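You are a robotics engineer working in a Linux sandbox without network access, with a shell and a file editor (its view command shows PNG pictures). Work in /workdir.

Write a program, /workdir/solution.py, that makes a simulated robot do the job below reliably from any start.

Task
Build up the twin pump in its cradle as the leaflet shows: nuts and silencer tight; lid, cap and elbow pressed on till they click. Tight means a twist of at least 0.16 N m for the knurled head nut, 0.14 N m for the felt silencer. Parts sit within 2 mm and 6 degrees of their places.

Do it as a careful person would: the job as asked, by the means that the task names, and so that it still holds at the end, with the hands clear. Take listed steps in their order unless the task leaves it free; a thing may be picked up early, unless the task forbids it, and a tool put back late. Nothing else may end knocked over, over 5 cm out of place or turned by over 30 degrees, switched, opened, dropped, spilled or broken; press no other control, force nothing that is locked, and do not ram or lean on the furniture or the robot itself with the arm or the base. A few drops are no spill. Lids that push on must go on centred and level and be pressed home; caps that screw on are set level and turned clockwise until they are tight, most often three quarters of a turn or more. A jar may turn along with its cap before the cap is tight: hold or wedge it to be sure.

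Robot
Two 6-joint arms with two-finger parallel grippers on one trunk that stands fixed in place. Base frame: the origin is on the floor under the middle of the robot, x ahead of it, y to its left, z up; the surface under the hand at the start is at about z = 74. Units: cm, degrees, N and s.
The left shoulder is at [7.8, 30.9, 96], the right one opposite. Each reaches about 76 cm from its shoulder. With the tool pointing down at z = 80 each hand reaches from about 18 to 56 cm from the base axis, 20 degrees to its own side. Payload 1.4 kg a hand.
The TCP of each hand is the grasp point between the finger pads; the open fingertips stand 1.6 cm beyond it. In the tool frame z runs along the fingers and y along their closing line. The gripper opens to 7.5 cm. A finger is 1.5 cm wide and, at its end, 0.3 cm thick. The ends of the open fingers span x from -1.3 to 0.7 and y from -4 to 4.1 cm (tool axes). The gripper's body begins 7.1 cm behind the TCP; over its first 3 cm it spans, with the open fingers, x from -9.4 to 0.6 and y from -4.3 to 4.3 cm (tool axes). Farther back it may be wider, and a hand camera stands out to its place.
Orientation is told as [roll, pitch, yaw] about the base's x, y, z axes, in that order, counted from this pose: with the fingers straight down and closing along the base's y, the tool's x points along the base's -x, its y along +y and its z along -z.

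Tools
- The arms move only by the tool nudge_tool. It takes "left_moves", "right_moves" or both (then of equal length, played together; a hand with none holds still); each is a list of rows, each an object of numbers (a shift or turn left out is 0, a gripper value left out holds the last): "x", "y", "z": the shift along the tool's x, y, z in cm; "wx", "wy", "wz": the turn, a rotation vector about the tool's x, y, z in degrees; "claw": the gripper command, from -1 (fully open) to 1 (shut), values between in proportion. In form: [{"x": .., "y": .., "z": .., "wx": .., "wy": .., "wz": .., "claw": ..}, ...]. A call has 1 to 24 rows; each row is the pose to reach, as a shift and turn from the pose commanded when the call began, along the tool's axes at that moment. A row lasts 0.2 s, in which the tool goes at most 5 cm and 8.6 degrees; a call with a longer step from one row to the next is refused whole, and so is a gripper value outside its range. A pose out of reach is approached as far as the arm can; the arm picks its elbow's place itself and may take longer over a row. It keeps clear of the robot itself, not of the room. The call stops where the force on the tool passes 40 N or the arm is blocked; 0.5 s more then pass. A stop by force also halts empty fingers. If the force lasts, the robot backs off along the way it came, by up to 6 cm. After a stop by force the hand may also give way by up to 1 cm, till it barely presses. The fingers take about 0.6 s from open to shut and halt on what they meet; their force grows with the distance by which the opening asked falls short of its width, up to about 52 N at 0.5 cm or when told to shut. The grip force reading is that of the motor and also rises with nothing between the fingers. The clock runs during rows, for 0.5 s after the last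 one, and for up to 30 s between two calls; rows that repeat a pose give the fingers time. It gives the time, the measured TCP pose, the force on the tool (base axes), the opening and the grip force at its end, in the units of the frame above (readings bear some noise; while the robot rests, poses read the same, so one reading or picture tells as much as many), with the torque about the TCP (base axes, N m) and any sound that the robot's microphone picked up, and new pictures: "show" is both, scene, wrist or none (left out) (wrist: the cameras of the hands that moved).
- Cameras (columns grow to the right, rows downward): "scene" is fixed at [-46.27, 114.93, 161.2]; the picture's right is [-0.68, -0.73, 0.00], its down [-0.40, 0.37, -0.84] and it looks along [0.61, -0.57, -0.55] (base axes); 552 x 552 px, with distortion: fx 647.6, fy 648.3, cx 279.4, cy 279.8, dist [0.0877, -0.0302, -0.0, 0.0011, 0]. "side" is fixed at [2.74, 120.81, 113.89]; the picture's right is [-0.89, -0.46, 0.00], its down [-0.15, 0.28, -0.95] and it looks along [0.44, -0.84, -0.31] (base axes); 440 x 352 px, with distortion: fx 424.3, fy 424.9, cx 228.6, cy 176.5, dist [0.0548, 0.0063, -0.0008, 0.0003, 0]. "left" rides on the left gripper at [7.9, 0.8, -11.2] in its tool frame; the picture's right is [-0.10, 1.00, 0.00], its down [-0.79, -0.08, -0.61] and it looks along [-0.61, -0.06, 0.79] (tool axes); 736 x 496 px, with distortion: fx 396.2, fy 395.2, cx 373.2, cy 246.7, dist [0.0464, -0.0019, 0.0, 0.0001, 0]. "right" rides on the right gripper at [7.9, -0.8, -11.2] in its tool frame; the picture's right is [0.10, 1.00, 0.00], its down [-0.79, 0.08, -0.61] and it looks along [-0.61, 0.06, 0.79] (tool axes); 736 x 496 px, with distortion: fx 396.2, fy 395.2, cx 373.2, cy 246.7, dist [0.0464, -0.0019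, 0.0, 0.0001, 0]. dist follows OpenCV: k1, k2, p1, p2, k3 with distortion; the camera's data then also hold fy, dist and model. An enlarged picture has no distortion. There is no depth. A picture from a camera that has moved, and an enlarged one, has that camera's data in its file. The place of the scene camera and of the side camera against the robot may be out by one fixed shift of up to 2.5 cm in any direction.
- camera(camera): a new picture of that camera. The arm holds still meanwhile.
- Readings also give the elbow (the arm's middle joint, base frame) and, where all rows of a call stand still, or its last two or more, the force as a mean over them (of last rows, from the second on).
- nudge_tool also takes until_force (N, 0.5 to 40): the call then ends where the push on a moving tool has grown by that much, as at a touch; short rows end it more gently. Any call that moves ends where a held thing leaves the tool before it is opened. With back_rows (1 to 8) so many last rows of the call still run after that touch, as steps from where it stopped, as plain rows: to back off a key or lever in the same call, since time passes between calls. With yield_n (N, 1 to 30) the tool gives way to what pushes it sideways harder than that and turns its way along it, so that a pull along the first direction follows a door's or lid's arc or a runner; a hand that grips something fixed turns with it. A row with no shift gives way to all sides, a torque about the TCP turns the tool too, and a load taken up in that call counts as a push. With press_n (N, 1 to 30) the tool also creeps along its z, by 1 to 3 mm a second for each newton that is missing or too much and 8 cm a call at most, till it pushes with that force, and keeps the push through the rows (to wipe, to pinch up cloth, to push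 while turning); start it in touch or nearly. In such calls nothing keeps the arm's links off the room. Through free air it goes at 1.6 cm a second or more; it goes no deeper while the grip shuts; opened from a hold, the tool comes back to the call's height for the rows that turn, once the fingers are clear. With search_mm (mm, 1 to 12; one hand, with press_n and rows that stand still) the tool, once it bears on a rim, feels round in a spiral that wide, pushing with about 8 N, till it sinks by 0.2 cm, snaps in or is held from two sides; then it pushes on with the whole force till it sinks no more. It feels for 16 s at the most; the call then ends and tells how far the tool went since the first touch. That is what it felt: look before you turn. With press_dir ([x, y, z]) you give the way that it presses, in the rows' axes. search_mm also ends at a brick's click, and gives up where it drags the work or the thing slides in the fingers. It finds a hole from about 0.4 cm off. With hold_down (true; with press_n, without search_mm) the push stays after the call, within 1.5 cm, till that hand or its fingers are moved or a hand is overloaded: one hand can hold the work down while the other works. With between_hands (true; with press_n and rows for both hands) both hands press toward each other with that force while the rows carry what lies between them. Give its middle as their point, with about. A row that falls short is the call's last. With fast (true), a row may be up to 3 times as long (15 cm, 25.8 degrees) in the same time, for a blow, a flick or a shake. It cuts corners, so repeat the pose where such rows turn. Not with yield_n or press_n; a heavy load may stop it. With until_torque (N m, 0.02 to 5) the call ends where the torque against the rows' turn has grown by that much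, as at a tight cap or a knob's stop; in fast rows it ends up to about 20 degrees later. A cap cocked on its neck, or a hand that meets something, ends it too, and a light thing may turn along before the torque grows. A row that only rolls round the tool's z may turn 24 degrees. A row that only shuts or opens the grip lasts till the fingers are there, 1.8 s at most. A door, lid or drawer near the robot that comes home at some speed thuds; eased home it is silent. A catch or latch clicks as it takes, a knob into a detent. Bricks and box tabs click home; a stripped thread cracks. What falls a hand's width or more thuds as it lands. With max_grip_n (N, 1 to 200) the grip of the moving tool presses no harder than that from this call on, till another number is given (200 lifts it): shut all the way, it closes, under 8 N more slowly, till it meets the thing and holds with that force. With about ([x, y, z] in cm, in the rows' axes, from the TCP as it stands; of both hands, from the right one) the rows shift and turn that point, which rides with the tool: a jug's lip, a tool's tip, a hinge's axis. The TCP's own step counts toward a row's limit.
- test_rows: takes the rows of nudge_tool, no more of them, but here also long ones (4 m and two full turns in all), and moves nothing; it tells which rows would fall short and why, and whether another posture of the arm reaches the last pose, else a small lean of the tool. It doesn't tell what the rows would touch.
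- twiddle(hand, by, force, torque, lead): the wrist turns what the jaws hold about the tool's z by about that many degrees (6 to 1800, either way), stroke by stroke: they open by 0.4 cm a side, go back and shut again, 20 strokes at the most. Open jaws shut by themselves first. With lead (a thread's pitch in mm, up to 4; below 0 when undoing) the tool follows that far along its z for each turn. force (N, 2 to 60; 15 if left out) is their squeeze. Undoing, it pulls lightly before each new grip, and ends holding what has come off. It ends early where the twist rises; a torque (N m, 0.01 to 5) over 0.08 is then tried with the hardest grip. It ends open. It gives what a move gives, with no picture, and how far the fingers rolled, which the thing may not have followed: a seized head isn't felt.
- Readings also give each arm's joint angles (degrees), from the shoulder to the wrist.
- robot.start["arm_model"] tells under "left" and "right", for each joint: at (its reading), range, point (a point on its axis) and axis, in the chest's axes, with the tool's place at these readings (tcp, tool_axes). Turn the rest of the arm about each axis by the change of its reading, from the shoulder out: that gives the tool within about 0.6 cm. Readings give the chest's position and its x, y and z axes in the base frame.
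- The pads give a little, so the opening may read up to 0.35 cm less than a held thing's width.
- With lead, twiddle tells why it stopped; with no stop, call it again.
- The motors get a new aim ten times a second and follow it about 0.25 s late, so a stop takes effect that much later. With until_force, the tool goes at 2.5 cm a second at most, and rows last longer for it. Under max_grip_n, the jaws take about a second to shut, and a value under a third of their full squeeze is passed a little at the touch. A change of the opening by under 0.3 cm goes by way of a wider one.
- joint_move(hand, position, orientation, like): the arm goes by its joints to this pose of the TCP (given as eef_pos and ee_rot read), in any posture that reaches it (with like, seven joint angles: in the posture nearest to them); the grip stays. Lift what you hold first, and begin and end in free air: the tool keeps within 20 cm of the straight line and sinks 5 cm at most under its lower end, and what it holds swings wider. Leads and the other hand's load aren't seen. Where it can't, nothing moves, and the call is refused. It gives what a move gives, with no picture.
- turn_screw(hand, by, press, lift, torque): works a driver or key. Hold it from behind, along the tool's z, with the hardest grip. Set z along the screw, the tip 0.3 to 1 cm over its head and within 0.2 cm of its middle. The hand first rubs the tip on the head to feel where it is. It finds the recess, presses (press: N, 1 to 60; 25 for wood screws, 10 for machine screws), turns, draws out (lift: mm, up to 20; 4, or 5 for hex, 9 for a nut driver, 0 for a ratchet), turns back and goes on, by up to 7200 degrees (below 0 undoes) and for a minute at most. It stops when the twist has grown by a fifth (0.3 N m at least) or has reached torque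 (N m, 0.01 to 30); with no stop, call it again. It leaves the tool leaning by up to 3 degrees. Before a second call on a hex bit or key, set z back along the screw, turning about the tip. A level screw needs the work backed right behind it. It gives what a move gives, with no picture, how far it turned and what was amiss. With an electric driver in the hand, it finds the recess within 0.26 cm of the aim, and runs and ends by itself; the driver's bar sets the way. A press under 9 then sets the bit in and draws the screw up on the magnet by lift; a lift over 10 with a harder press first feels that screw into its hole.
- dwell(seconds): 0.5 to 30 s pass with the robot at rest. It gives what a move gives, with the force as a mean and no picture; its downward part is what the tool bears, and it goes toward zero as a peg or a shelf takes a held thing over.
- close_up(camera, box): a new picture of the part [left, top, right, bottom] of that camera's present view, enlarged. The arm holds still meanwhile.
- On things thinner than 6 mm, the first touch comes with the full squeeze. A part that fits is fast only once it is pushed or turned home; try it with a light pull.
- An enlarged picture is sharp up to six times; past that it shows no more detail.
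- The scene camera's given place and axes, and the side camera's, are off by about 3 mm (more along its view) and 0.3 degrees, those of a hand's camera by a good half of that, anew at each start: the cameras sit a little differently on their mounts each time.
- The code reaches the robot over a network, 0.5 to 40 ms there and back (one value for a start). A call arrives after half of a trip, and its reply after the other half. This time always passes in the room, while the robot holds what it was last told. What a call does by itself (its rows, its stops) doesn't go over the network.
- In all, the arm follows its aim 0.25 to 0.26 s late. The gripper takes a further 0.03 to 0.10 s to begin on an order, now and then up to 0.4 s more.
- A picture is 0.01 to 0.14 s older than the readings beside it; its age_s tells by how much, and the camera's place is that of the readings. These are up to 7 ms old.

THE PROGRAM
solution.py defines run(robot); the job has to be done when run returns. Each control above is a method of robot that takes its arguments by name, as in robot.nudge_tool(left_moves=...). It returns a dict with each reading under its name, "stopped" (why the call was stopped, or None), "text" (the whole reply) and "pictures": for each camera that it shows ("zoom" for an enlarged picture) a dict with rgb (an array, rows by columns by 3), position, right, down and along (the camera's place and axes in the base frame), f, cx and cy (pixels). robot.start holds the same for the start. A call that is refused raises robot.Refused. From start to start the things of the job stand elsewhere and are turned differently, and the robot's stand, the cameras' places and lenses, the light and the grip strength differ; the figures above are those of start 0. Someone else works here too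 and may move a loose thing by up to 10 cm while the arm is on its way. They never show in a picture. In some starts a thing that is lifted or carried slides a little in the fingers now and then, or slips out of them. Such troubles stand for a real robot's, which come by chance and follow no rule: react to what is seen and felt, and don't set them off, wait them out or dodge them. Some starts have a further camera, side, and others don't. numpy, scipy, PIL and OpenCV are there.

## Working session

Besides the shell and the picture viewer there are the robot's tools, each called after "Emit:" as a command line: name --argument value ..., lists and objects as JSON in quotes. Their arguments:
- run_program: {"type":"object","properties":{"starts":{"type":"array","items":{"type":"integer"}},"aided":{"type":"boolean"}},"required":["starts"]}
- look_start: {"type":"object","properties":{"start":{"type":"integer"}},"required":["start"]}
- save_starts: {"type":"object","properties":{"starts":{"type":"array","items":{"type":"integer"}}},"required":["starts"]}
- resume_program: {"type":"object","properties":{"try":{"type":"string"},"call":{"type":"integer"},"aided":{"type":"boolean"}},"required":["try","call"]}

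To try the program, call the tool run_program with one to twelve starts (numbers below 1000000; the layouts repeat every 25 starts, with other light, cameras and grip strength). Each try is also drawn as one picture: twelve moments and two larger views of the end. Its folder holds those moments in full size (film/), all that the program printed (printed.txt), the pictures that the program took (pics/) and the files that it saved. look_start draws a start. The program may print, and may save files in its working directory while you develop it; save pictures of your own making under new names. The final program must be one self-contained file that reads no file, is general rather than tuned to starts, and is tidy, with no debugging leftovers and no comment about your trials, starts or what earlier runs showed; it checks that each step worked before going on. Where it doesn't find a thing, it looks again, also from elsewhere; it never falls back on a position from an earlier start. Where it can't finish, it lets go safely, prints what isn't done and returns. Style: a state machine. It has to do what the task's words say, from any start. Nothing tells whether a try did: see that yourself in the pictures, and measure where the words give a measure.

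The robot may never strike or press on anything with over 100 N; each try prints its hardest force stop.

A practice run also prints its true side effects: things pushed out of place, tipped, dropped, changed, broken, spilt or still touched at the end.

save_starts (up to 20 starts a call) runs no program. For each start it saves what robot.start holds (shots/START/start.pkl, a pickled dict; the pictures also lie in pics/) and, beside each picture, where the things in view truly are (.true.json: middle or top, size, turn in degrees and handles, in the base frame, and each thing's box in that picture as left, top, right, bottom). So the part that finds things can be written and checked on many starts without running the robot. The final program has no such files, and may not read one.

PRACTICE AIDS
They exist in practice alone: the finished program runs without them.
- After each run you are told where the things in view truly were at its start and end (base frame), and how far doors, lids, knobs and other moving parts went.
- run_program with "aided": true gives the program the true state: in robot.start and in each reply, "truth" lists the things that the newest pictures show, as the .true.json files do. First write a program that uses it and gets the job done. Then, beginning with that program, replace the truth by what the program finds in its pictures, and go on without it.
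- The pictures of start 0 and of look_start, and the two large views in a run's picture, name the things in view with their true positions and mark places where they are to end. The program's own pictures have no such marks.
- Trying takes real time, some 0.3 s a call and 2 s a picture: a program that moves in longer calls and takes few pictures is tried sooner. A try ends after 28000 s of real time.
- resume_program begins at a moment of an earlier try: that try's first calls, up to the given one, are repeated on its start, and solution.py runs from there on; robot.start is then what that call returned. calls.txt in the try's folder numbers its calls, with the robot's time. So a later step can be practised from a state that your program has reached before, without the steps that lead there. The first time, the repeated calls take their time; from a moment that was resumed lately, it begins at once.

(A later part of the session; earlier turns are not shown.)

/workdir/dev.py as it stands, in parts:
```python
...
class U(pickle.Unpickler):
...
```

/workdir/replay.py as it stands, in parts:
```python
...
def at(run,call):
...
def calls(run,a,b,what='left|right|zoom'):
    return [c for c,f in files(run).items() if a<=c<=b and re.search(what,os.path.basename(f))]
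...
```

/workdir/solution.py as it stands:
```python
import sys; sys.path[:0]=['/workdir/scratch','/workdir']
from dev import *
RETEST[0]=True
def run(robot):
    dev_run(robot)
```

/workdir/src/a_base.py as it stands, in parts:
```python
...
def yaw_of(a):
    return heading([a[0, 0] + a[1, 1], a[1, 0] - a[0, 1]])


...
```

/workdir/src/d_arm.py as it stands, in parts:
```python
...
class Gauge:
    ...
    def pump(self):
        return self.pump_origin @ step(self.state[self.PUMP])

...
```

```bash
cd /workdir && cat src/c_parts.py; cat dev.py; cat replay.py; cat tools/build.sh
```

```text
# ---------------------------------------------------------------- the hand, the pump and its parts

def camera_mount(side):
    """The hand camera's pose in the tool frame, as built."""
    mirror = 1 if side == "left" else -1
    axes = [[-0.0985 * mirror, 0.9951, 0], [-0.7874, -0.078 * mirror, -0.6116], [-0.6085, -0.0608 * mirror, 0.7912]]
    return pose([7.9, 0.8 * mirror, -11.25], Rotation.from_matrix(np.transpose(axes)).as_matrix())


def hand_balls(side, width):
    """Centres and radii of balls that fill the hand, in the tool frame. The fingers' ends come first."""
    balls = []
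    for z, back, thick in ((1.3, -0.8, 0.32), (0.7, -1.3, 0.42), (0.0, -1.8, 0.53), (-0.8, -2.4, 0.65),
                           (-1.7, -3.1, 0.9), (-2.7, -3.9, 1.3), (-3.9, -4.9, 1.8), (-5.4, -7.8, 2.4)):
        radius = thick / 2
        for x in np.linspace(0.65 - radius, back + radius, int((0.65 - back - thick) / max(radius, 0.45)) + 2):
            balls += [(x, sign * (width / 2 + radius), z, radius + 0.02 * (1.3 - z)) for sign in (-1, 1)]
    reach = max(4.4, width / 2 + 2.6) - 1.1
    balls += [(x, y, -7.9, 1.6) for x in np.linspace(-8.3, 0.1, 5) for y in np.linspace(-reach, reach, 5)]
    balls += [(-4.4, 0, z, 3.5) for z in (-11, -14, -17, -20)] + [(-8.2, 0, -10.5, 2.2)]
    camera = camera_mount(side) @ [0, 0, -1.2, 1]
    balls += [(*np.interp(k, [0, 7], [0, 1]) * (camera[:3] - [-1, 0, -13]) + [-1, 0, -13], 1.0) for k in range(7)]
    balls.append((*camera[:3], 1.75))
    balls = np.array(balls)
    return balls[:, :3], balls[:, 3]


def hand_cover(width):
    """The solids of the hand that stand in its camera's view, in the tool frame."""
    shape = Shape()
    finger = np.array([(0.6, 0, 1.55), (-0.8, 0, 1.4), (0.6, 0.33, 1.55), (-0.8, 0.33, 1.4), (0.72, 0, -6),
                       (0.72, 2.4, -5.4), (-4.8, 0, -3.8), (-7.8, 0, -5.6), (-7.8, 2.4, -5.6)]) + [0, width / 2, 0]
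    shape.solid(finger[:7].tolist() + [(-4.8, width / 2 + 2.0, -5.6)]).solid(finger[4:])
    shape.solid((finger[:7] * [1, -1, 1]).tolist() + [(-4.8, -width / 2 - 2.0, -5.6)]).solid(finger[4:] * [1, -1, 1])
    return shape.prism(outline(10.6, 11 + 0.4 * width, 0, (-4.1, 0)), -10, -6.4)


def finger_shape(side, width):
    """The edges of the fingers and their carriages, in the tool frame."""
    mirror, half = 1 if side == "left" else -1, width / 2
    shape = Shape()
    for sign in (-1, 1):
        back = (-4.743, 0.096, -3.788) if sign < 0 and half > 3 else (-3.553, 0.064, -2.256)
        for corners in ([(0.587, 0.296, 1.379), (0.649, 0.722, -1.274)], [(0.649, 0.722, -1.274), (0.719, 2.325, -5.353)],
                        [(0.437, -0.012, 1.479), (-0.777, -0.012, 1.32)], [(-0.777, -0.012, 1.32), back],
                        [(0.587, 0.03, 1.479), (0.587, 0.15, 1.479)], [(0.587, 0.15, 1.479), (0.587, 0.27, 1.479)]):
            shape.line((np.array(corners) + [0, half, 0]) * [1, sign * mirror, 1])
    shape.line([(1.145, mirror * (-half - 0.4), -6.574), (1.145, mirror * (-half - 2.0), -6.574)])
    return shape.line([(1.119, mirror * max(half - 3.1, 0.5 - half), -6.756), (1.119, mirror * (half - 0.6), -6.756)])


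def leaflet_shape():
    corners = [(0, -21, 1.0), (0, 21, 1.0), (14.9, 21, 27.0), (14.9, -21, 27.0)]
    shape = Shape(0.8)
    for k in range(4):
        shape.line([corners[k - 1], corners[k]])
    return shape.solid(corners + [(x, y, 0) for x in (0, 22) for y in (-21, 21)])



PLAN = outline(8.8, 5.6, 1.02)
BANKS, STUDS = (6.0, -6.0), (3.4, -3.4)


def pump_shape():
    """The bare pump in its cradle. The origin is at the height BED; the capacitor's cup lies toward +x."""
    shape = Shape(0.3).prism(outline(12.4, 22), -0.3, 0.77).loop(outline(12.4, 22), 0.77)
    shape.solid([(x, y, z) for x, z in circle(4.3, (0, 5.6), 16) for y in (-9.6, 9.6)])
    for y in BANKS:
        shape.prism(PLAN + [0, y], 10.1, 10.7).loop(PLAN + [0, y], 10.7).ring(1.87, 10.7, (0, y))
        shape.prism(circle(2.18, (0, y), 20), 12.3, 13.0)
        shape.ring(2.184, 12.99, (0, y)).ring(1.93, 13.25, (0, y)).ring(0.387, 13.615, (0, y))
        for x in STUDS:
            shape.column(0.294, 11.0, 17.9, (x, y)).prism(circle(0.16, (x, y), 8), 17.9, 18.3).ring(0.164, 18.32, (x, y))
            shape.ring(0.462, 0.98, (np.sign(x) * 5.2, np.sign(y) * 10.0))
            shape.loop(outline(2.6, 2.58, 0, (np.sign(x) * 4.13, y)), 1.7)
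    shape.post(1.822, (6, 0, 7.4), (6, 0, 10.06)).prism(circle(1.82, (6, 0), 20), 7.2, 9.85)
    shape.ring(1.822, 10.06, (6, 0)).ring(1.57, 9.85, (6, 0))
    shape.prism(outline(3.4, 4.0, 0, (-4.5, 0)), 7.0, 9.5).prism(outline(2.87, 3.43, 0, (-4.5, 0)), 9.0, 10.09)
    shape.loop(outline(2.87, 3.43, 0, (-4.5, 0)), 10.09).loop(outline(1.034, 2.416, 0, (-4.5, 0)), 10.37)
    for y in (-0.8, 0, 0.8):
        shape.ring(0.223, 10.51, (-4.5, y))
    return shape


def capacitor_shape():
    shape = Shape(0.2).column(1.5, 0, 6.35).ring(1.5, 0.05).ring(1.41, 6.35).ring(1.2, 6.39)
    return shape.ring(1.51, 2.92).ring(1.51, 4.3)


def lid_shape():
    top = outline(3.4, 4.0, 0.15)
    return Shape(0.2, 7.0).prism(top, 0, 1.08).loop(top, 1.08).loop(outline(3.4, 4.0, 0.4), 0)


def cap_shape():
    return Shape(0.15).column(1.775, 0, 1.88).ring(1.775, 0).ring(1.76, 1.88)


def sleeve_shape():
    return Shape(0.25).column(2.5, 0, 3.2).ring(2.5, 0).ring(2.47, 3.2).ring(2.35, 3.2)


def plate_shape():
    shape = Shape(0.25).block(PLAN, 0, 0.98)
    for sign in (-1, 1):
        shape.ring(0.33, 0.98, (3.4 * sign, 0)).ring(0.33, 0.98, (0, 1.1 * sign))
        shape.post(0.19, (sign, 0, 1.1), (sign, 0, 1.45))
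    return shape


def reed_shape():
    shape = Shape(0.15).block(outline(3.41, 1.2, 0.31), 0, 0.77).loop(outline(0.8, 2.81, 0.39), 0.19)
    return shape.prism(outline(0.9, 2.9, 0.4, corners=3), 0, 0.15).ring(0.25, 0.77, (1, 0)).ring(0.25, 0.77, (-1, 0))


def gasket_shape():
    shape = Shape(0.25).loop(PLAN, 0).loop(PLAN, 0.29).loop(outline(4.76, 3.57, 0.4), 0.29)
    for sign in (-1, 1):
        shape.prism(PLAN[PLAN[:, 0] * sign > 0].tolist() + [(2.38 * sign, 2.8), (2.38 * sign, -2.8)], 0, 0.29)
        shape.prism(outline(6, 1.0, 0, (0, 2.3 * sign)), 0, 0.29).ring(0.36, 0.29, (3.4 * sign, 0))
    return shape


def head_shape():
    """A cylinder head; its brass port lies toward -y."""
    shape = Shape(0.25).block(PLAN, 0, 2.19).ring(0.333, 2.19, (3.4, 0)).ring(0.333, 2.19, (-3.4, 0))
    return shape.ring(0.78, 2.2, (0, -1.6)).ring(0.76, 2.2, (0, 1.2))


def nut_shape():
    shape = Shape(0.12).column(1.04, 0.42, 1.4).ring(1.04, 0.42).ring(1.02, 1.4).ring(0.322, 1.4)
    return shape.prism(circle(0.75, corners=10), 0, 0.42)


def elbow_shape():
    """The push-in elbow; its collar points toward -y."""
    def hoop(radius, y, corners=48):
        return np.insert(circle(radius, (0, 2.02), corners), 1, y, axis=1)
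    shape = Shape(0.12).block(outline(1.556, 1.556, 0.21), 0.73, 2.73).column(0.49, 0, 0.73)
    for x, y in outline(1.45, 1.45):
        shape.line([(x, y, 0.85), (x, y, 2.6)])
    shape.post(0.67, (0, -0.78, 2.02), (0, -1.86, 2.02)).post(0.74, (0, -1.86, 2.02), (0, -2.12, 2.02))
    shape.line(hoop(0.74, -1.86), True).line(hoop(0.74, -2.12), True).line(hoop(0.39, -2.12), True)
    return shape.solid(np.r_[hoop(0.74, -1.86, 16), hoop(0.74, -2.12, 16)]).solid(
        np.r_[hoop(0.67, -0.6, 16), hoop(0.67, -1.86, 16)])


def silencer_shape():
    shape = Shape(0.15).column(1.6, 2.48, 5.2).column(0.81, 0.7, 2.38).column(0.49, 0, 0.7)
    shape.ring(1.5, 2.38).ring(1.625, 4.99).ring(1.1, 5.6).ring(0.285, 5.6).ring(0.49, 0)
    return shape.solid(np.r_[at_height(circle(1.6, corners=20), 5.2), at_height(circle(1.3, corners=20), 5.6)])


def pipe_shape():
    """The link pipe, which runs along y. The origin is midway between the ends of its legs."""
    shape = Shape(0.2).post(0.465, (0, -3.4, 3.55), (0, 3.4, 3.55))
    shape.solid([(x, y, z) for x, z in circle(0.465, (0, 3.55), 12) for y in (-4.4, 4.4)])
    for sign in (-1, 1):
        shape.column(0.465, 0, 2.55, (0, 4.4 * sign)).ring(0.465, 0, (0, 4.4 * sign))
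        bend = [(0, sign * y, z) for y, z in circle(1.0, (3.4, 2.55), 12)[:4]]
        for start, end in zip(bend, bend[1:]):
            shape.post(0.465, start, end)
    return shape


def holder_shape():
    """The bar that holds the pipe, and the pipe's bores in it, on the table."""
    shape = Shape(0.3).block(outline(3.2, 20, 0.2, corners=3), 0, 1.16)
    for y in (-8.4, -4.4, 4.4, 8.4):
        shape.ring(0.555, 1.16, (0, y))
    return shape
"""dev wrapper: logs, checkpoints, overlays. solution.py = `from dev import *` + settings while developing"""
from load import *
import load, traceback, io
class Tap:
    def __init__(s,robot,count=0): s.r=robot; s.start=robot.start; s.Refused=robot.Refused; s.n=count; s.t=robot.start['time_s']; s.texts=open('texts.txt','w'); s.truth=None
    def __getattr__(s,name):
        def f(**kw):
            try: o=getattr(s.r,name)(**kw)
            finally: s.n+=1
            s.t=o.get('time_s',s.t); s.truth=o.get('truth') or s.truth
            if name not in('camera','close_up'): s.texts.write('#%d %s %s\n%s\n'%(s.n,name,{k:(len(v) if 'moves' in k else v) for k,v in kw.items()},o['text'])); s.texts.flush()
            return o
        return f
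TAP=[None]; LOG=[None]
def log(*a):
    LOG[0].write('%4d %6.1f '%(TAP[0].n,TAP[0].t)+' '.join(np.array2string(x,precision=2,suppress_small=True,max_line_width=200) if isinstance(x,np.ndarray) else '%.2f'%x if isinstance(x,float) else str(x) for x in a)+'\n'); LOG[0].flush()
class P(pickle.Pickler):
    def persistent_id(s,o):
        if isinstance(o,Tap): return 'robot'
        if isinstance(o,Kind): return 'kind:'+o.name
        if o is load.HOLDER: return 'HOLDER'
        if o is load.STAND: return 'STAND'
class U(pickle.Unpickler):
    def persistent_load(s,i): return TAP[0] if i=='robot' else [k for k in KINDS if k.name==i[5:]][0] if i.startswith('kind') else getattr(load,i)
def wrapm(cls,name,after):
    old=getattr(cls,name)
    def new(s,*a,**k):
        r=old(s,*a,**k); after(s,r,*a,**k); return r
    setattr(cls,name,new)
NAMES={id(k.shape):k.name for k in KINDS}; QUIET=[0]
def fit_log(f,r,*a,**k):
    if QUIET[0] or not TAP[0]: return
    n=NAMES.get(id(f.shape),'pump' if len(f.shape.solids)>5 else 'other'); log('   fit',n,f.score,f.count,f.offset)
    os.makedirs('ov',exist_ok=True); cv2.imwrite('ov/%04d_%s.jpg'%(TAP[0].n,n.replace(' ','_')),overlay(f)[...,::-1],[1,85])
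wrapm(Fit,'run',fit_log)
_scan=Bench.scan
def scan(s,*a):
    QUIET[0]=1
    try: _scan(s,*a)
    finally: QUIET[0]=0
    if TAP[0]: log('   scan',len(s.loose))
Bench.scan=scan
wrapm(Arm,'settle',lambda s,r,goal,point=(0,0,0),*a,**k: log('   settle',r,s.miss(goal,point)))
wrapm(Arm,'grip',lambda s,r,w,*a,**k: log('   grip',float(w),'->',s.width,r[s.side+'_finger_force']))
def rel(s):
    if s.part is None: return (s.tool@[0,0,1.5,1])[:3]
    T=inverse(s.gauge.pump)@s.tool@s.hold; return np.r_[T[:3,3],turn_of(T@pose(yaw=-yaw_of(T)))[:2],yaw_of(T)]
wrapm(Hand,'sink',lambda s,r,d,*a: log('   sink',float(d),float(r),rel(s),s.force,s.clicks))
wrapm(Arm,'bear',lambda s,r,f,*a: log('   bear',f,rel(s),s.force,s.clicks))
def st(h,tag):
    r=h.reply; T=inverse(h.gauge.pump)@h.tool
    lag=h.aim-h.joints-h.sag; J=h.rates(h.TIPS); Jm=np.r_[J[:3]*np.degrees(1)/100,J[3:]]
    W=np.linalg.solve(Jm.T,lag*h.STIFFNESS)
    log(tag,(T@[0,0,1.5,1])[:3],'yaw %.1f'%(yaw_of(T@pose(rotation=DOWNWARD))),'lag',lag,'W',W[[0,1,2,5]],'tq %.2f'%r[h.side+'_ft_torque'][2],'F',h.force,'w %.2f'%h.width,(r['stopped'] or '')[:60],r['text'].partition('heard:')[2][:20].split('\n')[0])
wrapm(Hand,'swing',lambda s,r,*a,**k: st(s,'   swing'))
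wrapm(Hand,'see_hold',lambda s,r,*a: log('   hold',step_of(inverse(s.grasp.hold)@s.hold)))
_creep=Arm.creep
def creep(s,goal,point,scales,*a,**k):
    m=s.miss(goal,point); ch=s.best_change(m,point,scales); j=s.joints.copy(); a0=s.aim.copy(); _creep(s,goal,point,scales,*a,**k)
    with open('creep.txt','a') as f: f.write(json.dumps([TAP[0].n,s.side]+[x.round(3).tolist() for x in (m,ch,j,a0,s.aim,s.joints,s.miss(goal,point))])+'\n')
Arm.creep=creep
wrapm(Hand,'see_part',lambda s,r,p,d: log('   see',r,p.place,yaw_of(p.pose),'tips',carry(s.tool,s.TIPS)) if d==0.5 or not r else None)
wrapm(Hand,'see_seated',lambda s,r,p,*a: log('   seated',r,p.place,tilt_of(p.pose)))
def describe(job):
    p=job.plan
    if job.state=='approach' and p: return '%s %s at %s tilt %s cost %.1f -> %s'%(p.hand.side,p.part.kind.name,p.part.place[:2].round(1),p.grasp.tilt if p.grasp else '',p.cost,'seat' if p.then=='bring' else 'drag %s dip %.1f'%(p.target[:2].round(1),p.grasp.depth) if p.then=='drag' else p.target[:2,3].round(1))
    return ''
class Bug(Exception): pass
def log_truth(job):
    T=TAP[0].truth; T=T.get('things',T) if isinstance(T,dict) else T
    if T: json.dump(T,open('ck/%d.truth.json'%TAP[0].n,'w'),default=lambda x:np.asarray(x).tolist())
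def retest(job,plan):
    log('RETEST'); keep=job.plan; job.plan=plan; job.bench.fitted.remove(plan.part)
    try: job.screw(); job.fitter.see_seated(plan.part)
    except Trouble as t: log('RETEST failed',t); job.fitter.back_off()
    job.bench.fitted.append(plan.part); job.plan=keep; log('RETEST end')
RETEST=[False]
def dev_run(robot,resume=None,setup=None,until=None):
    """resume=(try folder, call)"""
    TAP[0]=Tap(robot,resume[1] if resume else 0); LOG[0]=open('log.txt','w'); os.makedirs('ck',exist_ok=True)
    if resume:
        job=U(open('/workdir/runs/%s/ck/%d.pkl'%resume,'rb')).load()
    else: job=Job(TAP[0])
    if setup: setup(job)
    t0=time.process_time(); nuts=[]
    while job.state:
        for h in job.hands: h.lens._slopes=h.lens._distances=h.lens._colours=None; h.lens.rgb=None; h.reply={k:v for k,v in h.reply.items() if k!='pictures'}
        P(open('ck/%d.pkl'%TAP[0].n,'wb')).dump(job)
        if until and until(job): break
        log(job.state.upper(),job.steps[0].kind.name if job.steps else '',describe(job),'cpu %.0f'%(time.process_time()-t0))
        n=len(job.bench.fitted)
        job.mishaps=(Trouble,robot.Refused,Bug)
        try: job.advance()
        except Exception:
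            traceback.print_exc(limit=-3); log(traceback.format_exc()); job.troubles+=3; job.broken_off=job.state; job.state='recover' if job.troubles<=8 and job.state!='give_up' else None
        if job.state in('recover','give_up'): log('TROUBLE',job.broken_off)
        if len(job.bench.fitted)>n: p=job.bench.fitted[-1]; log('FITTED',p.kind.name,np.r_[p.place,turn_of(p.pose@pose(yaw=-yaw_of(p.pose)))[:2],yaw_of(p.pose)]); log_truth(job)
        if len(job.bench.fitted)>n and p.kind is NUT:
            nuts.append(job.plan)
            if RETEST[0] and len(nuts)%2==0: retest(job,nuts[-2])
    print('fitted',len(job.bench.fitted),'pump',job.bench.gauge.pump[:3,3] if job.bench.leaflets is not None else '')
    return job
"""offline: job=at(run,call) -> state of last checkpoint with the joints of that call; view,hand=pic(job,run,call)"""
from dev import *
import re, dev
from PIL import Image
import __main__
class Refused(Exception): pass
__main__.Refused=Refused
def folder(run): return glob.glob('/workdir/runs/%s*'%run)[0]
def at(run,call):
    d=folder(run); n=max(k for k in (int(os.path.basename(f)[:-4]) for f in glob.glob(d+'/ck/*.pkl')) if k<=call)
    job=U(open('%s/ck/%d.pkl'%(d,n),'rb')).load(); last=None
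    for b in open(d+'/texts.txt').read().split('\n#'):
        k=int(re.match(r'#?(\d+)',b).group(1))
        if k>call: break
        if k>n: last=b
    if last:
        for h in job.hands:
            g=lambda name: json.loads(re.search(r'%s_%s: (.*)'%(h.side,name),last).group(1))
            try:
                j=h.joints.copy(); h.take({h.side+'_'+k:g(k) for k in('eef_pos','ee_rot','width','wrist_force')})
                if np.abs(h.joints-j).max()>0.2: h.aim=h.joints.copy()
            except AttributeError: pass
    return job
def files(run):
    d=folder(run); cs=[int(l.split()[0]) for l in open(d+'/calls.txt') if re.search('camera|close_up',l)]
    return dict(zip(cs,sorted((f for f in glob.glob(d+'/pics/*.png') if '/000_' not in f),key=lambda f:int(os.path.basename(f).split('_')[0]))))
def pic(job,run,call):
    f=files(run)[call]; p=json.load(open(f[:-3]+'json')); p['rgb']=np.array(Image.open(f).convert('RGB'))
    v=View(p); return v,min(job.hands,key=lambda h:norm(h.camera[:3,3]-p['position']))
def calls(run,a,b,what='left|right|zoom'):
    return [c for c,f in files(run).items() if a<=c<=b and re.search(what,os.path.basename(f))]
def crop(view,camera,point,half=60,img=None):
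    c=view.project(carry(inverse(camera),np.array([point],float)))[0].astype(int); I=np.pad(view.rgb if img is None else img,((300,300),(300,300),(0,0)))
    c=c.clip(-200,view.size+200)+300; return I[c[1]-half:c[1]+half,c[0]-half:c[0]+half]
#!/bin/sh
# builds the self-contained program into $1 (default solution.py)
cd /workdir
./py - "$@" <<'PY'
import glob,sys,re
parts=[open(f).read().strip('\n') for f in sorted(glob.glob('/workdir/src/*.py'))]
text='\n\n\n'.join(parts)+'\n'
text=re.sub(r'\n{4,}','\n\n\n',text)
out=sys.argv[1] if len(sys.argv)>1 else 'solution.py'
compile(text,out,'exec'); open(out,'w').write(text); print(out,len(text.split('\n')),'lines')
PY
```

```bash
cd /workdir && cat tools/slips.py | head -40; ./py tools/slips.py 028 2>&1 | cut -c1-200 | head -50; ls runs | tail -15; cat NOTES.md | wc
```

```text
import sys,re,glob,numpy as np
for d in sorted(sum([glob.glob('/workdir/runs/%s_*'%a) for a in sys.argv[1:]],[])):
    out=[];n=0;prev=None;kind='';state=''
    for l in open(d+'/log.txt'):
        m=re.search(r'APPROACH .*?(left|right) (.*?) at .* tilt (\S+)',l)
        if m: kind=m.group(2)[:6]+m.group(3); prev=np.zeros(6)
        m=re.match(r' *\d+ +\S+ ([A-Z_]+) ',l)
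        if m: state=m.group(1); n+=state in('BRING','STAGE')
        m=re.search(r'hold \[(.*)\]',l)
        if m:
            h=np.array([float(x) for x in m.group(1).split()]); dh=h-prev; prev=h
            if np.linalg.norm(dh[:3])>0.42 or np.linalg.norm(dh[3:])>3.5: out.append('%s:%s/%s(%.1f %.1f %.0f)'%(l.split()[0],kind,state[:2],dh[0],dh[2],np.linalg.norm(dh[3:])))
    t=open(d+'/texts.txt').read()
    out+=['OUT#'+b.split()[0] for b in t.split('\n#') if 'left the tool' in b]
    print(d.split('start')[1],n,' '.join(out))
100 28 1487:elbow10/ST(0.6 -0.5 3)
101 27 685:black 40/ST(0.2 0.6 0) 951:nut40/BR(-0.5 -0.4 1)
103 34 1125:nut10/BR(-0.3 -0.4 1)
105 10 72:capaci10/BR(0.1 -1.9 1) 250:sleeve10/BR(0.3 0.3 1) OUT#401
106 24 463:cap-30/SE(0.3 -0.3 1) 1249:black 45/ST(-0.0 -0.6 0)
109 30 
113 12 63:capaci40/ST(0.4 0.5 2) OUT#426 OUT#441
114 23 1504:elbow0/BR(-0.0 -1.2 21)
118 20 294:sleeve20/BR(-0.1 -0.5 1)
119 28 OUT#481
122 26 1313:nut30/BR(-0.6 -0.4 2)
124 22 
026_start6
026_start8
027_start102
028_start100
028_start101
028_start103
028_start105
028_start106
028_start109
028_start113
028_start114
028_start118
028_start119
028_start122
028_start124
     42    1161    7243
```

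```bash
cd /workdir && cat load.py; cat scratch/dry.py; cat tools/ed.py; cat tools/st.sh tools/lg.sh; ls shots | tr '\n' ' '
```

```text
"""dev: loads src modules into one namespace"""
import glob,os,pickle,sys,time,json
for _f in sorted(glob.glob('/workdir/src/*.py')):
    exec(compile(open(_f).read(),_f,'exec'),globals())
def overlay(fit,where=None,img=None,col=None,scale=1):
    where=fit.pose if where is None else where
    img=cv2.resize(fit.view.rgb,None,fx=scale,fy=scale,interpolation=cv2.INTER_CUBIC) if img is None else img
    P,T=fit.visible(where)
    if len(P):
        px,n,_=fit.linearise(where,P,T); pl,w=fit.view.peaks(px,n,5,fit.shape.contrast); ok=(w*np.exp(-.5*(pl/1.2)**2)).max(1)>0.25
        for p,o in zip(px,ok):
            cv2.circle(img,tuple(int(round(((v+.5)*scale-.5)*8)) for v in p),9,col or ((0,255,255) if o else (255,0,255)),-1,cv2.LINE_AA,3)
    return img
def sheet(imgs,out,cols=2,scale=1.0,labels=None):
    imgs=[cv2.resize(i,None,fx=scale,fy=scale,interpolation=cv2.INTER_AREA) for i in imgs]
    h=max(i.shape[0] for i in imgs); w=max(i.shape[1] for i in imgs)
    W=np.zeros((h*((len(imgs)+cols-1)//cols),w*cols,3),np.uint8)
    for k,i in enumerate(imgs):
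        y,x=(k//cols)*h,(k%cols)*w; W[y:y+i.shape[0],x:x+i.shape[1]]=i
        if labels: cv2.putText(W,str(labels[k]),(x+3,y+14),0,.45,(255,255,0),1,cv2.LINE_AA)
    cv2.imwrite(out,W[...,::-1])
np.set_printoptions(precision=2,suppress=True,linewidth=170)
"""kinematic dry run of the whole job: no pictures, ideal contacts"""
from offline import *
import offline, traceback
class Dry(Fake):
    def __init__(s,st):
        Fake.__init__(s,st); s.t=0; s.n=0; s.job=None; s.w={'left':7.5,'right':7.5}; s.tq=0.1
    def reply(s):
        o={'stopped':None,'text':'','time_s':s.t}
        for h in s.job.hands:
            T=s.cmd[h.side]; o[h.side+'_eef_pos']=T[:3,3]; o[h.side+'_ee_rot']=Rotation.from_matrix(T[:3,:3]@DOWNWARD).as_euler('xyz',degrees=True)
            o[h.side+'_width']=s.w[h.side]; o[h.side+'_wrist_force']=[0,0,0]; o[h.side+'_ft_torque']=[0,0,s.tq]; o[h.side+'_joint angles']=[0]*7
        return o
    def nudge_tool(s,**k):
        side='left' if 'left_moves' in k else 'right'; rows=k[side+'_moves']; T0=s.cmd[side]; last=np.eye(4); h=[h for h in s.job.hands if h.side==side][0]
        if not 1<=len(rows)<=24: raise s.Refused('rows')
        for r in rows:
            P=step(np.array([r[c] for c in('x','y','z','wx','wy','wz')])); d=step_of(inverse(last)@P); f=3 if k.get('fast') else 1; last=P
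            if norm(d[:3])>5*f or norm(d[3:])>8.6*f: raise s.Refused('long row')
            if 'claw' in r: s.w[side]=(1-r['claw'])*3.75 or s.job.plan.grasp.width-0.15
            q=h.chain.solve(T0@P)
            if h.chain.slack(q)<-2.1: print('  LIMIT',s.job.state,q)
            if s.job.state not in('take','drag','insert','start_thread','screw','release','stage'):
                g=Space(h,h.obstacles(),s.w[side]).gaps(q[None],1.0,2.0)[0]
                if g<0.1: print('  TIGHT',s.job.state,s.job.step.kind.name,round(g,2))
        s.cmd[side]=T0@last; s.t+=.5+.2*len(rows); s.n+=1
        return s.reply()
    def joint_move(s,**k): return s.reply()
offline.Fake=Dry
Arm.FRICTION=Arm.FRICTION*1e-3; Arm.PLAY=Arm.PLAY*0; Arm.STIFFNESS=Arm.STIFFNESS*1e3
Hand.picture=Hand.zoom=lambda *a:None
Hand.see_part=Hand.see_pump=lambda *a:True
Hand.see_hold=lambda s,v:s.feel_hold()
def seated(s,part,*a):
    if part.kind.fastening=='screw' and a: part.pose=shifted(part.pose,-.2*UP); s.robot.tq=0.6 if (part.pose-s.robot.job.plan.target)[2,3]<0.1 else 0.1
    return True
Hand.see_seated=seated
def enter(s,seat,depth,limit):
    s.glide(shifted(s.gauge.pump@seat,UP*(s.part.kind.lead-.4)*(s.part.kind.fastening=='screw'))@inverse(s.hold)); s.clicks+=1; s.robot.tq=0.1
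Hand.enter=enter; Hand.touch_down=lambda s,g:s.glide(g)
def extra(job,st):
    rng=np.random.default_rng(st+SEED); b=job.bench
    for k in(LID,CAP,ELBOW,SILENCER,NUT,NUT,NUT,NUT,REED,REED,SLEEVE,SLEEVE,PLATE,PLATE,CAPACITOR,GASKET,GASKET):
        if k in job.lacking():
            grid,free=b.floor(1.0); P=grid[free]; P=P[(np.hypot(P[:,0]-6,abs(P[:,1])-30)<(60 if k is not SILENCER else 55))&(P[:,0]>23)]
            P=P[b.obstacles().gaps(P+UP,k.radius,4)>3.5]
            b.loose.append(Part(k,pose(P[rng.integers(len(P))],yaw=rng.uniform(0,360))))
SEED=int(os.environ.get('SEED',0))
if __name__=='__main__':
  for st in map(int,sys.argv[1:]):
    job=make_job(st); r=job.robot; r.job=job; r.cmd={h.side:h.chain.tool(h.aim) for h in job.hands}; extra(job,st); t0=time.process_time()
    job.state='choose'; job.search=lambda *a:None; job.mishaps=(Trouble,r.Refused); keep=None
    try:
        while job.state:
            keep=[(p.kind.name,(p.place-job.bench.gauge.pump[:3,3])[:2].round(1),round(yaw_of(p.pose))) for p in job.bench.loose if job.steps and p.kind is job.step.kind] or keep
            job.advance()
    except Exception: traceback.print_exc()
    print('==',st,len(job.bench.fitted),keep if job.steps else '','calls',r.n,'t %.0f cpu %.0f'%(r.t,time.process_time()-t0),flush=True)
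import re
def sub(f,a,b):
    s=open(f).read(); assert s.count(a)==1,(f,a[:60],s.count(a)); open(f,'w').write(s.replace(a,b))
#!/bin/bash
# states only: st.sh RUN from to [extra regex]
R=$(ls -d /workdir/runs/$1* | head -1)
awk -v a=${2:-0} -v b=${3:-99999} '$1>=a && $1<=b' $R/log.txt | grep -E "APPROACH|TROUBLE|FITTED|DRAG|INSPECT|RETAKE|SET_DOWN|see False|seated False${4:+|$4}" | sed -E 's/ +/ /g; s/cpu [0-9]+//; s/^ ?([0-9]+) [0-9.]+ /\1 /; s/\[ /[/g; s/APPROACH [a-z ]*(left|right)/AP \1/' | cut -c1-${W:-150}
#!/bin/bash
# short view of a run's log: lg.sh RUN [from [to]]
R=$(ls -d /workdir/runs/$1* | head -1); cat $R/printed.txt
awk -v a=${2:-0} -v b=${3:-99999} '$1>=a && $1<=b' $R/log.txt | grep -vE "settle True|   grip|   fit (cap|lid|slee|valve|reed|gask|black|silv|nut|elb|sil|pipe)[a-z ]* (0\.[89]|1\.0)|fit pump 0\.[89]|CHOOSE|RELEASE|CHECK" | sed -E 's/ +/ /g; s/cpu [0-9]+//; s/^ ?([0-9]+) [0-9.]+ /\1 /; s/\[ /[/g' | cut -c1-260
0 1 10 11 12 13 14 15 16 17 18 19 2 20 21 22 23 24 3 4 5 6 7 8 9 
```

```bash
cd /workdir && for p in "105 401" "113 426" "113 441" "119 481"; do set -- $p; echo "== $1 $2"; W=170 tools/st.sh 028_start$1 $(($2-25)) $(($2+40)) "TAKE|BRING|STAGE|hold"; grep -A14 "^#$2 " runs/028_start$1/texts.txt | grep -E "#|stop|left the|heard|eef_pos" | cut -c1-220; done
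```

```text
== 105 401
384 FITTED valve plate [-0.02 5.97 13.97 0.02 0.23 -0.15]
384 AP left valve plate at [42.1 60.2] tilt 10 cost 0.8 -> seat 
387 TAKE valve plate 
400 BRING valve plate 
401 TROUBLE bring
406 AP left valve plate at [42.4 60.6] tilt 10 cost 0.8 -> seat 
409 see False [42.37 60.63 74. ] -5.68 tips [42.22 60.82 83.51]
#401 nudge_tool {'left_moves': 15}
left_eef_pos: [44.72, 30.0, 97.54]
right_eef_pos: [21.68, -51.63, 102.44]
== 113 426
402 STAGE valve plate 
405 hold [0.03 0. 0.1 -0.1 -0.2 -0.14]
414 AP left valve plate at [27.3 -6.4] tilt 10 cost 0.6 -> seat 
416 TAKE valve plate 
426 TROUBLE take
430 AP left valve plate at [27.3 -6.4] tilt 10 cost 0.6 -> seat 
433 TAKE valve plate 
441 TROUBLE take
445 AP left valve plate at [26.9 -6.2] tilt 10 cost 0.6 -> seat 
448 TAKE valve plate 
459 BRING valve plate 
461 hold [0.05 0. 0.09 0.2 0.34 -0.08]
#426 nudge_tool {'left_moves': 7}
left_eef_pos: [26.66, -6.82, 84.66]
right_eef_pos: [21.37, -51.72, 102.61]
== 113 441
416 TAKE valve plate 
426 TROUBLE take
430 AP left valve plate at [27.3 -6.4] tilt 10 cost 0.6 -> seat 
433 TAKE valve plate 
441 TROUBLE take
445 AP left valve plate at [26.9 -6.2] tilt 10 cost 0.6 -> seat 
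448 TAKE valve plate 
459 BRING valve plate 
461 hold [0.05 0. 0.09 0.2 0.34 -0.08]
468 hold [0.06 0. 0.09 0.22 0.3 -0.12]
#441 nudge_tool {'left_moves': 7}
left_eef_pos: [26.21, -6.47, 84.65]
right_eef_pos: [21.44, -51.51, 102.34]
== 119 481
467 AP left valve plate at [66. 23.7] tilt 40 cost 2.4 -> [37.5 49.5] 
470 TAKE valve plate 
481 TROUBLE take
486 AP left valve plate at [66.2 23.9] tilt 40 cost 2.4 -> [37.5 49.5] 
489 TAKE valve plate 
500 STAGE valve plate 
503 hold [0.1 0. 0.1 -0.02 -1.07 -0.26]
514 AP left valve plate at [37.7 49.7] tilt 10 cost 0.7 -> seat 
516 TAKE valve plate 
#481 nudge_tool {'left_moves': 8}
left_eef_pos: [64.4, 25.65, 83.34]
right_eef_pos: [21.82, -52.62, 101.74]
01:00 wrote start_thread/screw/check/inspect/judge/retake/recover/set_down/give_up, new hook+closed-loop drag. TODO: blocker moving, toppled parts, build.py
Run 026 (6 parallel): start 17 COMPLETE; 2,8,16 to the pipe; 13 to silencer; 6 stuck at reed. 8: pump tipped over by arm
Run 026/8: travel closed the claw while still beside the silencer (leave cut short by J4 limit) -> claw only near goal; lean in leave. tools/tx.py RUN a b = compact replies; tools/build.sh [out] builds final
04:00 scratch/dry.py STARTS = kinematic dry run of whole job (no pictures; ~2 min each; SEED env)
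03:40 smoke test 027 OK; batch A (028) 12 starts launched
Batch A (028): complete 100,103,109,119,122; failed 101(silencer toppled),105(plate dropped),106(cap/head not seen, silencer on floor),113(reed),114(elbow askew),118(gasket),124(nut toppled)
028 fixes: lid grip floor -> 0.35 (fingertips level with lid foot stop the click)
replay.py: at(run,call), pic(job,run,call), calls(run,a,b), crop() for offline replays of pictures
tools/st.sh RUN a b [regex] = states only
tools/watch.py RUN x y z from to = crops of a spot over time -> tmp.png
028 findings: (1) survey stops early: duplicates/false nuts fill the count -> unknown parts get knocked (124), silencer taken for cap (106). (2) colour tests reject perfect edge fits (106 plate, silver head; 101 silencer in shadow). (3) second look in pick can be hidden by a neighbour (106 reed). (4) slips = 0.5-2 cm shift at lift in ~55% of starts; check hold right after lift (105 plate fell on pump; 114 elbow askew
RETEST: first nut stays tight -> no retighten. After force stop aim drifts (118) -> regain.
```

```bash
cd /workdir && W=140 tools/st.sh 028_start113 480 2000 | head -70; cat runs/028_start113/printed.txt | tail -8; tools/lg.sh 028_start124 0 99999 | grep -n "INSERT silver" | head
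```

```text
487 FITTED valve plate [-0.07 -5.95 13.94 -0.04 0.14 0.12]
487 AP left reed valve at [56.9 24.9] tilt 0 cost 1.2 -> seat 
531 FITTED reed valve [0.05 5.98 15.04 -0.58 0.27 0.3 ]
531 AP left reed valve at [32.9 19.8] tilt 15 cost 15.8 -> drag [-0. -3.] dip 0.6 
534 DRAG reed valve 
553 AP right reed valve at [32.7 19.5] tilt 30 cost 15.0 -> drag [-0. -5.] dip 0.6 
558 DRAG reed valve 
578 AP left reed valve at [32.3 15.9] tilt 0 cost 15.7 -> drag [0. 3.] dip 0.6 
581 DRAG reed valve 
598 TROUBLE choose
628 TROUBLE choose
642 TROUBLE choose
take: the valve plate is not in the fingers
take: the valve plate is not in the fingers
choose: no reed valve can be found and taken
choose: no reed valve can be found and taken
choose: no reed valve can be found and taken
Not done: reed valve, gasket, gasket, black head, silver head, nut, nut, nut, nut, elbow, silencer, pipe
fitted 8 pump [42.72 21.36 74.29]
545:1009 INSERT silver head 
596:1112 INSERT silver head 
```

```bash
cd /workdir && cat > scratch/sags.py <<'E'
from replay import *
for d in sorted(glob.glob('/workdir/runs/028_*')):
    fs=sorted(glob.glob(d+'/ck/*.pkl'),key=lambda f:int(os.path.basename(f)[:-4]))[::3]
    S=np.array([[h.sag for h in U(open(f,'rb')).load().hands] for f in fs])
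    hit=(np.abs(S)>=Arm.SAG*0.97).any(1)
    print(d[-3:],len(fs),hit.sum(0),np.percentile(S[:,0],5,axis=0).round(1),np.percentile(S[:,0],95,axis=0).round(1))
E
./py scratch/sags.py
```

```text
100 53 [0 2 2 0 0 0] [-0.1 -0.8 -0.5 -0.6 -0.1 -0.3] [0.2 0.  0.8 0.3 0.1 0.4]
101 50 [1 1 3 1 0 0] [-0.2 -0.7 -0.6 -0.6 -0.1 -1.3] [0.2 0.3 0.4 0.3 0.1 0. ]
103 65 [0 2 6 5 0 0] [-0.1 -0.9 -0.7 -1.  -0.3 -0.5] [0.1 0.2 1.  0.5 0.3 0.4]
105 20 [0 0 0 0 0 0] [ 0.  -0.6 -0.4 -0.2 -0.1 -0. ] [ 0.1 -0.1  0.3  0.2  0.1  0.2]
106 59 [0 0 1 0 0 0] [-0.1 -0.6 -0.1 -0.6 -0.  -0.2] [ 0.3 -0.1  0.8  0.1  0.1  0.2]
109 57 [0 0 2 0 0 0] [-0.1 -0.4 -0.7 -0.1 -0.3 -0.5] [0.2 0.2 0.1 0.3 0.2 0.3]
113 27 [0 0 0 0 0 0] [-0.2 -0.6 -0.3 -0.5 -0.1 -0.1] [0.1 0.1 0.5 0.1 0.1 0.2]
114 47 [0 0 0 0 0 0] [-0.2 -0.4 -0.9 -0.2 -0.3 -0.6] [0.1 0.1 0.3 0.6 0.  0.1]
118 39 [ 3 20  0  0  0  0] [-0.4 -0.3 -0.4 -0.3 -1.  -0.3] [0.1 1.2 0.3 0.3 0.2 0.1]
119 55 [0 2 1 0 0 0] [-0.1 -1.  -0.6 -0.5 -0.2 -0.8] [0.1 0.1 0.6 0.4 0.1 0.2]
122 52 [0 0 4 0 0 0] [-0.1 -0.5 -0.9 -0.4 -0.1 -0.6] [0.1 0.3 0.5 0.6 0.1 0.1]
124 58 [ 2  3 13  8  0  0] [-0.1 -1.1 -0.7 -1.  -0.1 -0.4] [0.2 0.4 1.  0.5 0.5 0.1]
```

```bash
cd /workdir && tools/lg.sh 028_start124 1009 1050 | cut -c1-130 | head -40; grep -E "^ *(5[3-9][0-9]) .* see " runs/028_start113/log.txt | sed -E 's/ +/ /g' | cut -c1-110; ls runs/028_start113/pics | sed -n '1,400p' | tail -42 | head -3; cat > scratch/v1.py <<'E'
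from replay import *
job=at('028_start113',532)
cs=calls('028_start113',590,660,'left|right')
print(cs)
for p in job.bench.loose: print(p.kind.name,(p.place-job.bench.gauge.pump[:3,3])[:2].round(1),round(yaw_of(p.pose)),end='; ')
E
./py scratch/v1.py
```

```text
insert: the silver head doesn't go on
choose: no nut can be found and taken
Not done: nut, elbow, silencer, pipe
fitted 16 pump [43.7  25.38 74.28]
1009 hold [0.07 -0.01 0.1 -0.39 0.31 0.01]
1009 INSERT silver head 
1012 settle False [0.05 0.19 0.04 0.46 -0.67 0.06]
1019 hold [0.08 -0.01 0.12 -0.34 0.34 0.08]
1024 settle False [-0.08 0.02 0.07 -0.1 -0.44 -0.19]
1025 sink 0.25 0.60 [-0.05 -5.94 18.11 0.49 1.54 179.65] [-0.6 0.2 -0.4] 2
1026 sink 0.25 1.03 [-0.09 -5.92 17.07 0.75 2.82 179.65] [1.5 -0.9 0.3] 2
1027 sink 0.60 1.47 [-0.08 -5.9 15.6 0.74 2.42 179.65] [11.3 -3. -1.6] 2
1028 sink 0.60 0.30 [-0.07 -5.94 15.3 0.73 2.21 179.66] [9. -2.3 1.5] 2
1029 sink 0.30 0.01 [-0.09 -5.98 15.29 0.73 2.37 179.62] [-5.6 2.3 1.9] 2
1030 bear [-0. -0. -5.] [-0.02 -5.84 15.33 0.85 2.81 179.85] [-9.9 1. -5.8] 2
1031 bear [-0. -0. -7.] [0.02 -5.77 15.38 1.06 3.39 179.97] [-0.4 -0.2 0.4] 2
1032 bear [0. 0. 0.] [-0.05 -5.8 16.06 1.09 4. 179.95] [-10.2 1.9 -7.6] 2
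1044 hold [0.06 -0.01 0.11 -0.26 1.16 0.11]
1050 sink 0.25 0.56 [-0.05 -6.04 18.11 -0.09 0.37 179.89] [0.6 1.5 1. ] 2
 547 653.2 see True [32.63 19.79 74. ] 158.58 tips [32.61 22.2 74.22]
 549 655.3 see True [32.64 19.64 74. ] 158.58 tips [32.6 22.03 74.25]
 551 658.0 see True [32.66 19.55 73.99] 158.55 tips [32.61 21.94 74.26]
 568 688.0 see True [32.55 19.79 73.99] 158.62 tips [32.48 22.18 74.47]
 570 690.1 see True [32.49 19.41 73.99] 160.08 tips [32.27 21.57 74.49]
 572 692.8 see True [32.28 17.97 73.98] 166.79 tips [31.84 20.05 74.45]
 574 695.3 see True [32.33 17.06 73.99] 173.71 tips [31.78 18.94 74.51]
 576 697.9 see True [32.33 15.88 74. ] -178.23 tips [31.58 17.61 74.5 ]
 592 733.3 see True [32.27 16.04 74. ] 177.04 tips [32.2 14.63 74.06]
 594 735.2 see True [31.99 17.09 74.01] 176.32 tips [31.91 15.77 74.02]
 596 737.4 see True [32.31 17.98 74.01] 176.33 tips [32.23 16.67 74.01]
621_zoom.json
621_zoom.png
623_zoom.json
[607, 609, 611, 615, 617, 619, 621, 623, 625, 628, 635, 637, 640, 642]
gasket [-2.9 42.7] 0; nut [13.6 13.7] 0; silver head [ -0.2 -27.6] 92; pipe [-13.8  -0.2] 1; gasket [ 13.8 -42.1] 1; reed valve [-9.8 -1.5] 157; silencer [-18.5  29.8] 0; black head [20.1 30.9] 86; nut [ -1.1 -19.1] 0; nut [30.7 38.5] 0; nut [14.  -1.5] 0; elbow [ -7.3 -21.4] -101; 
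```

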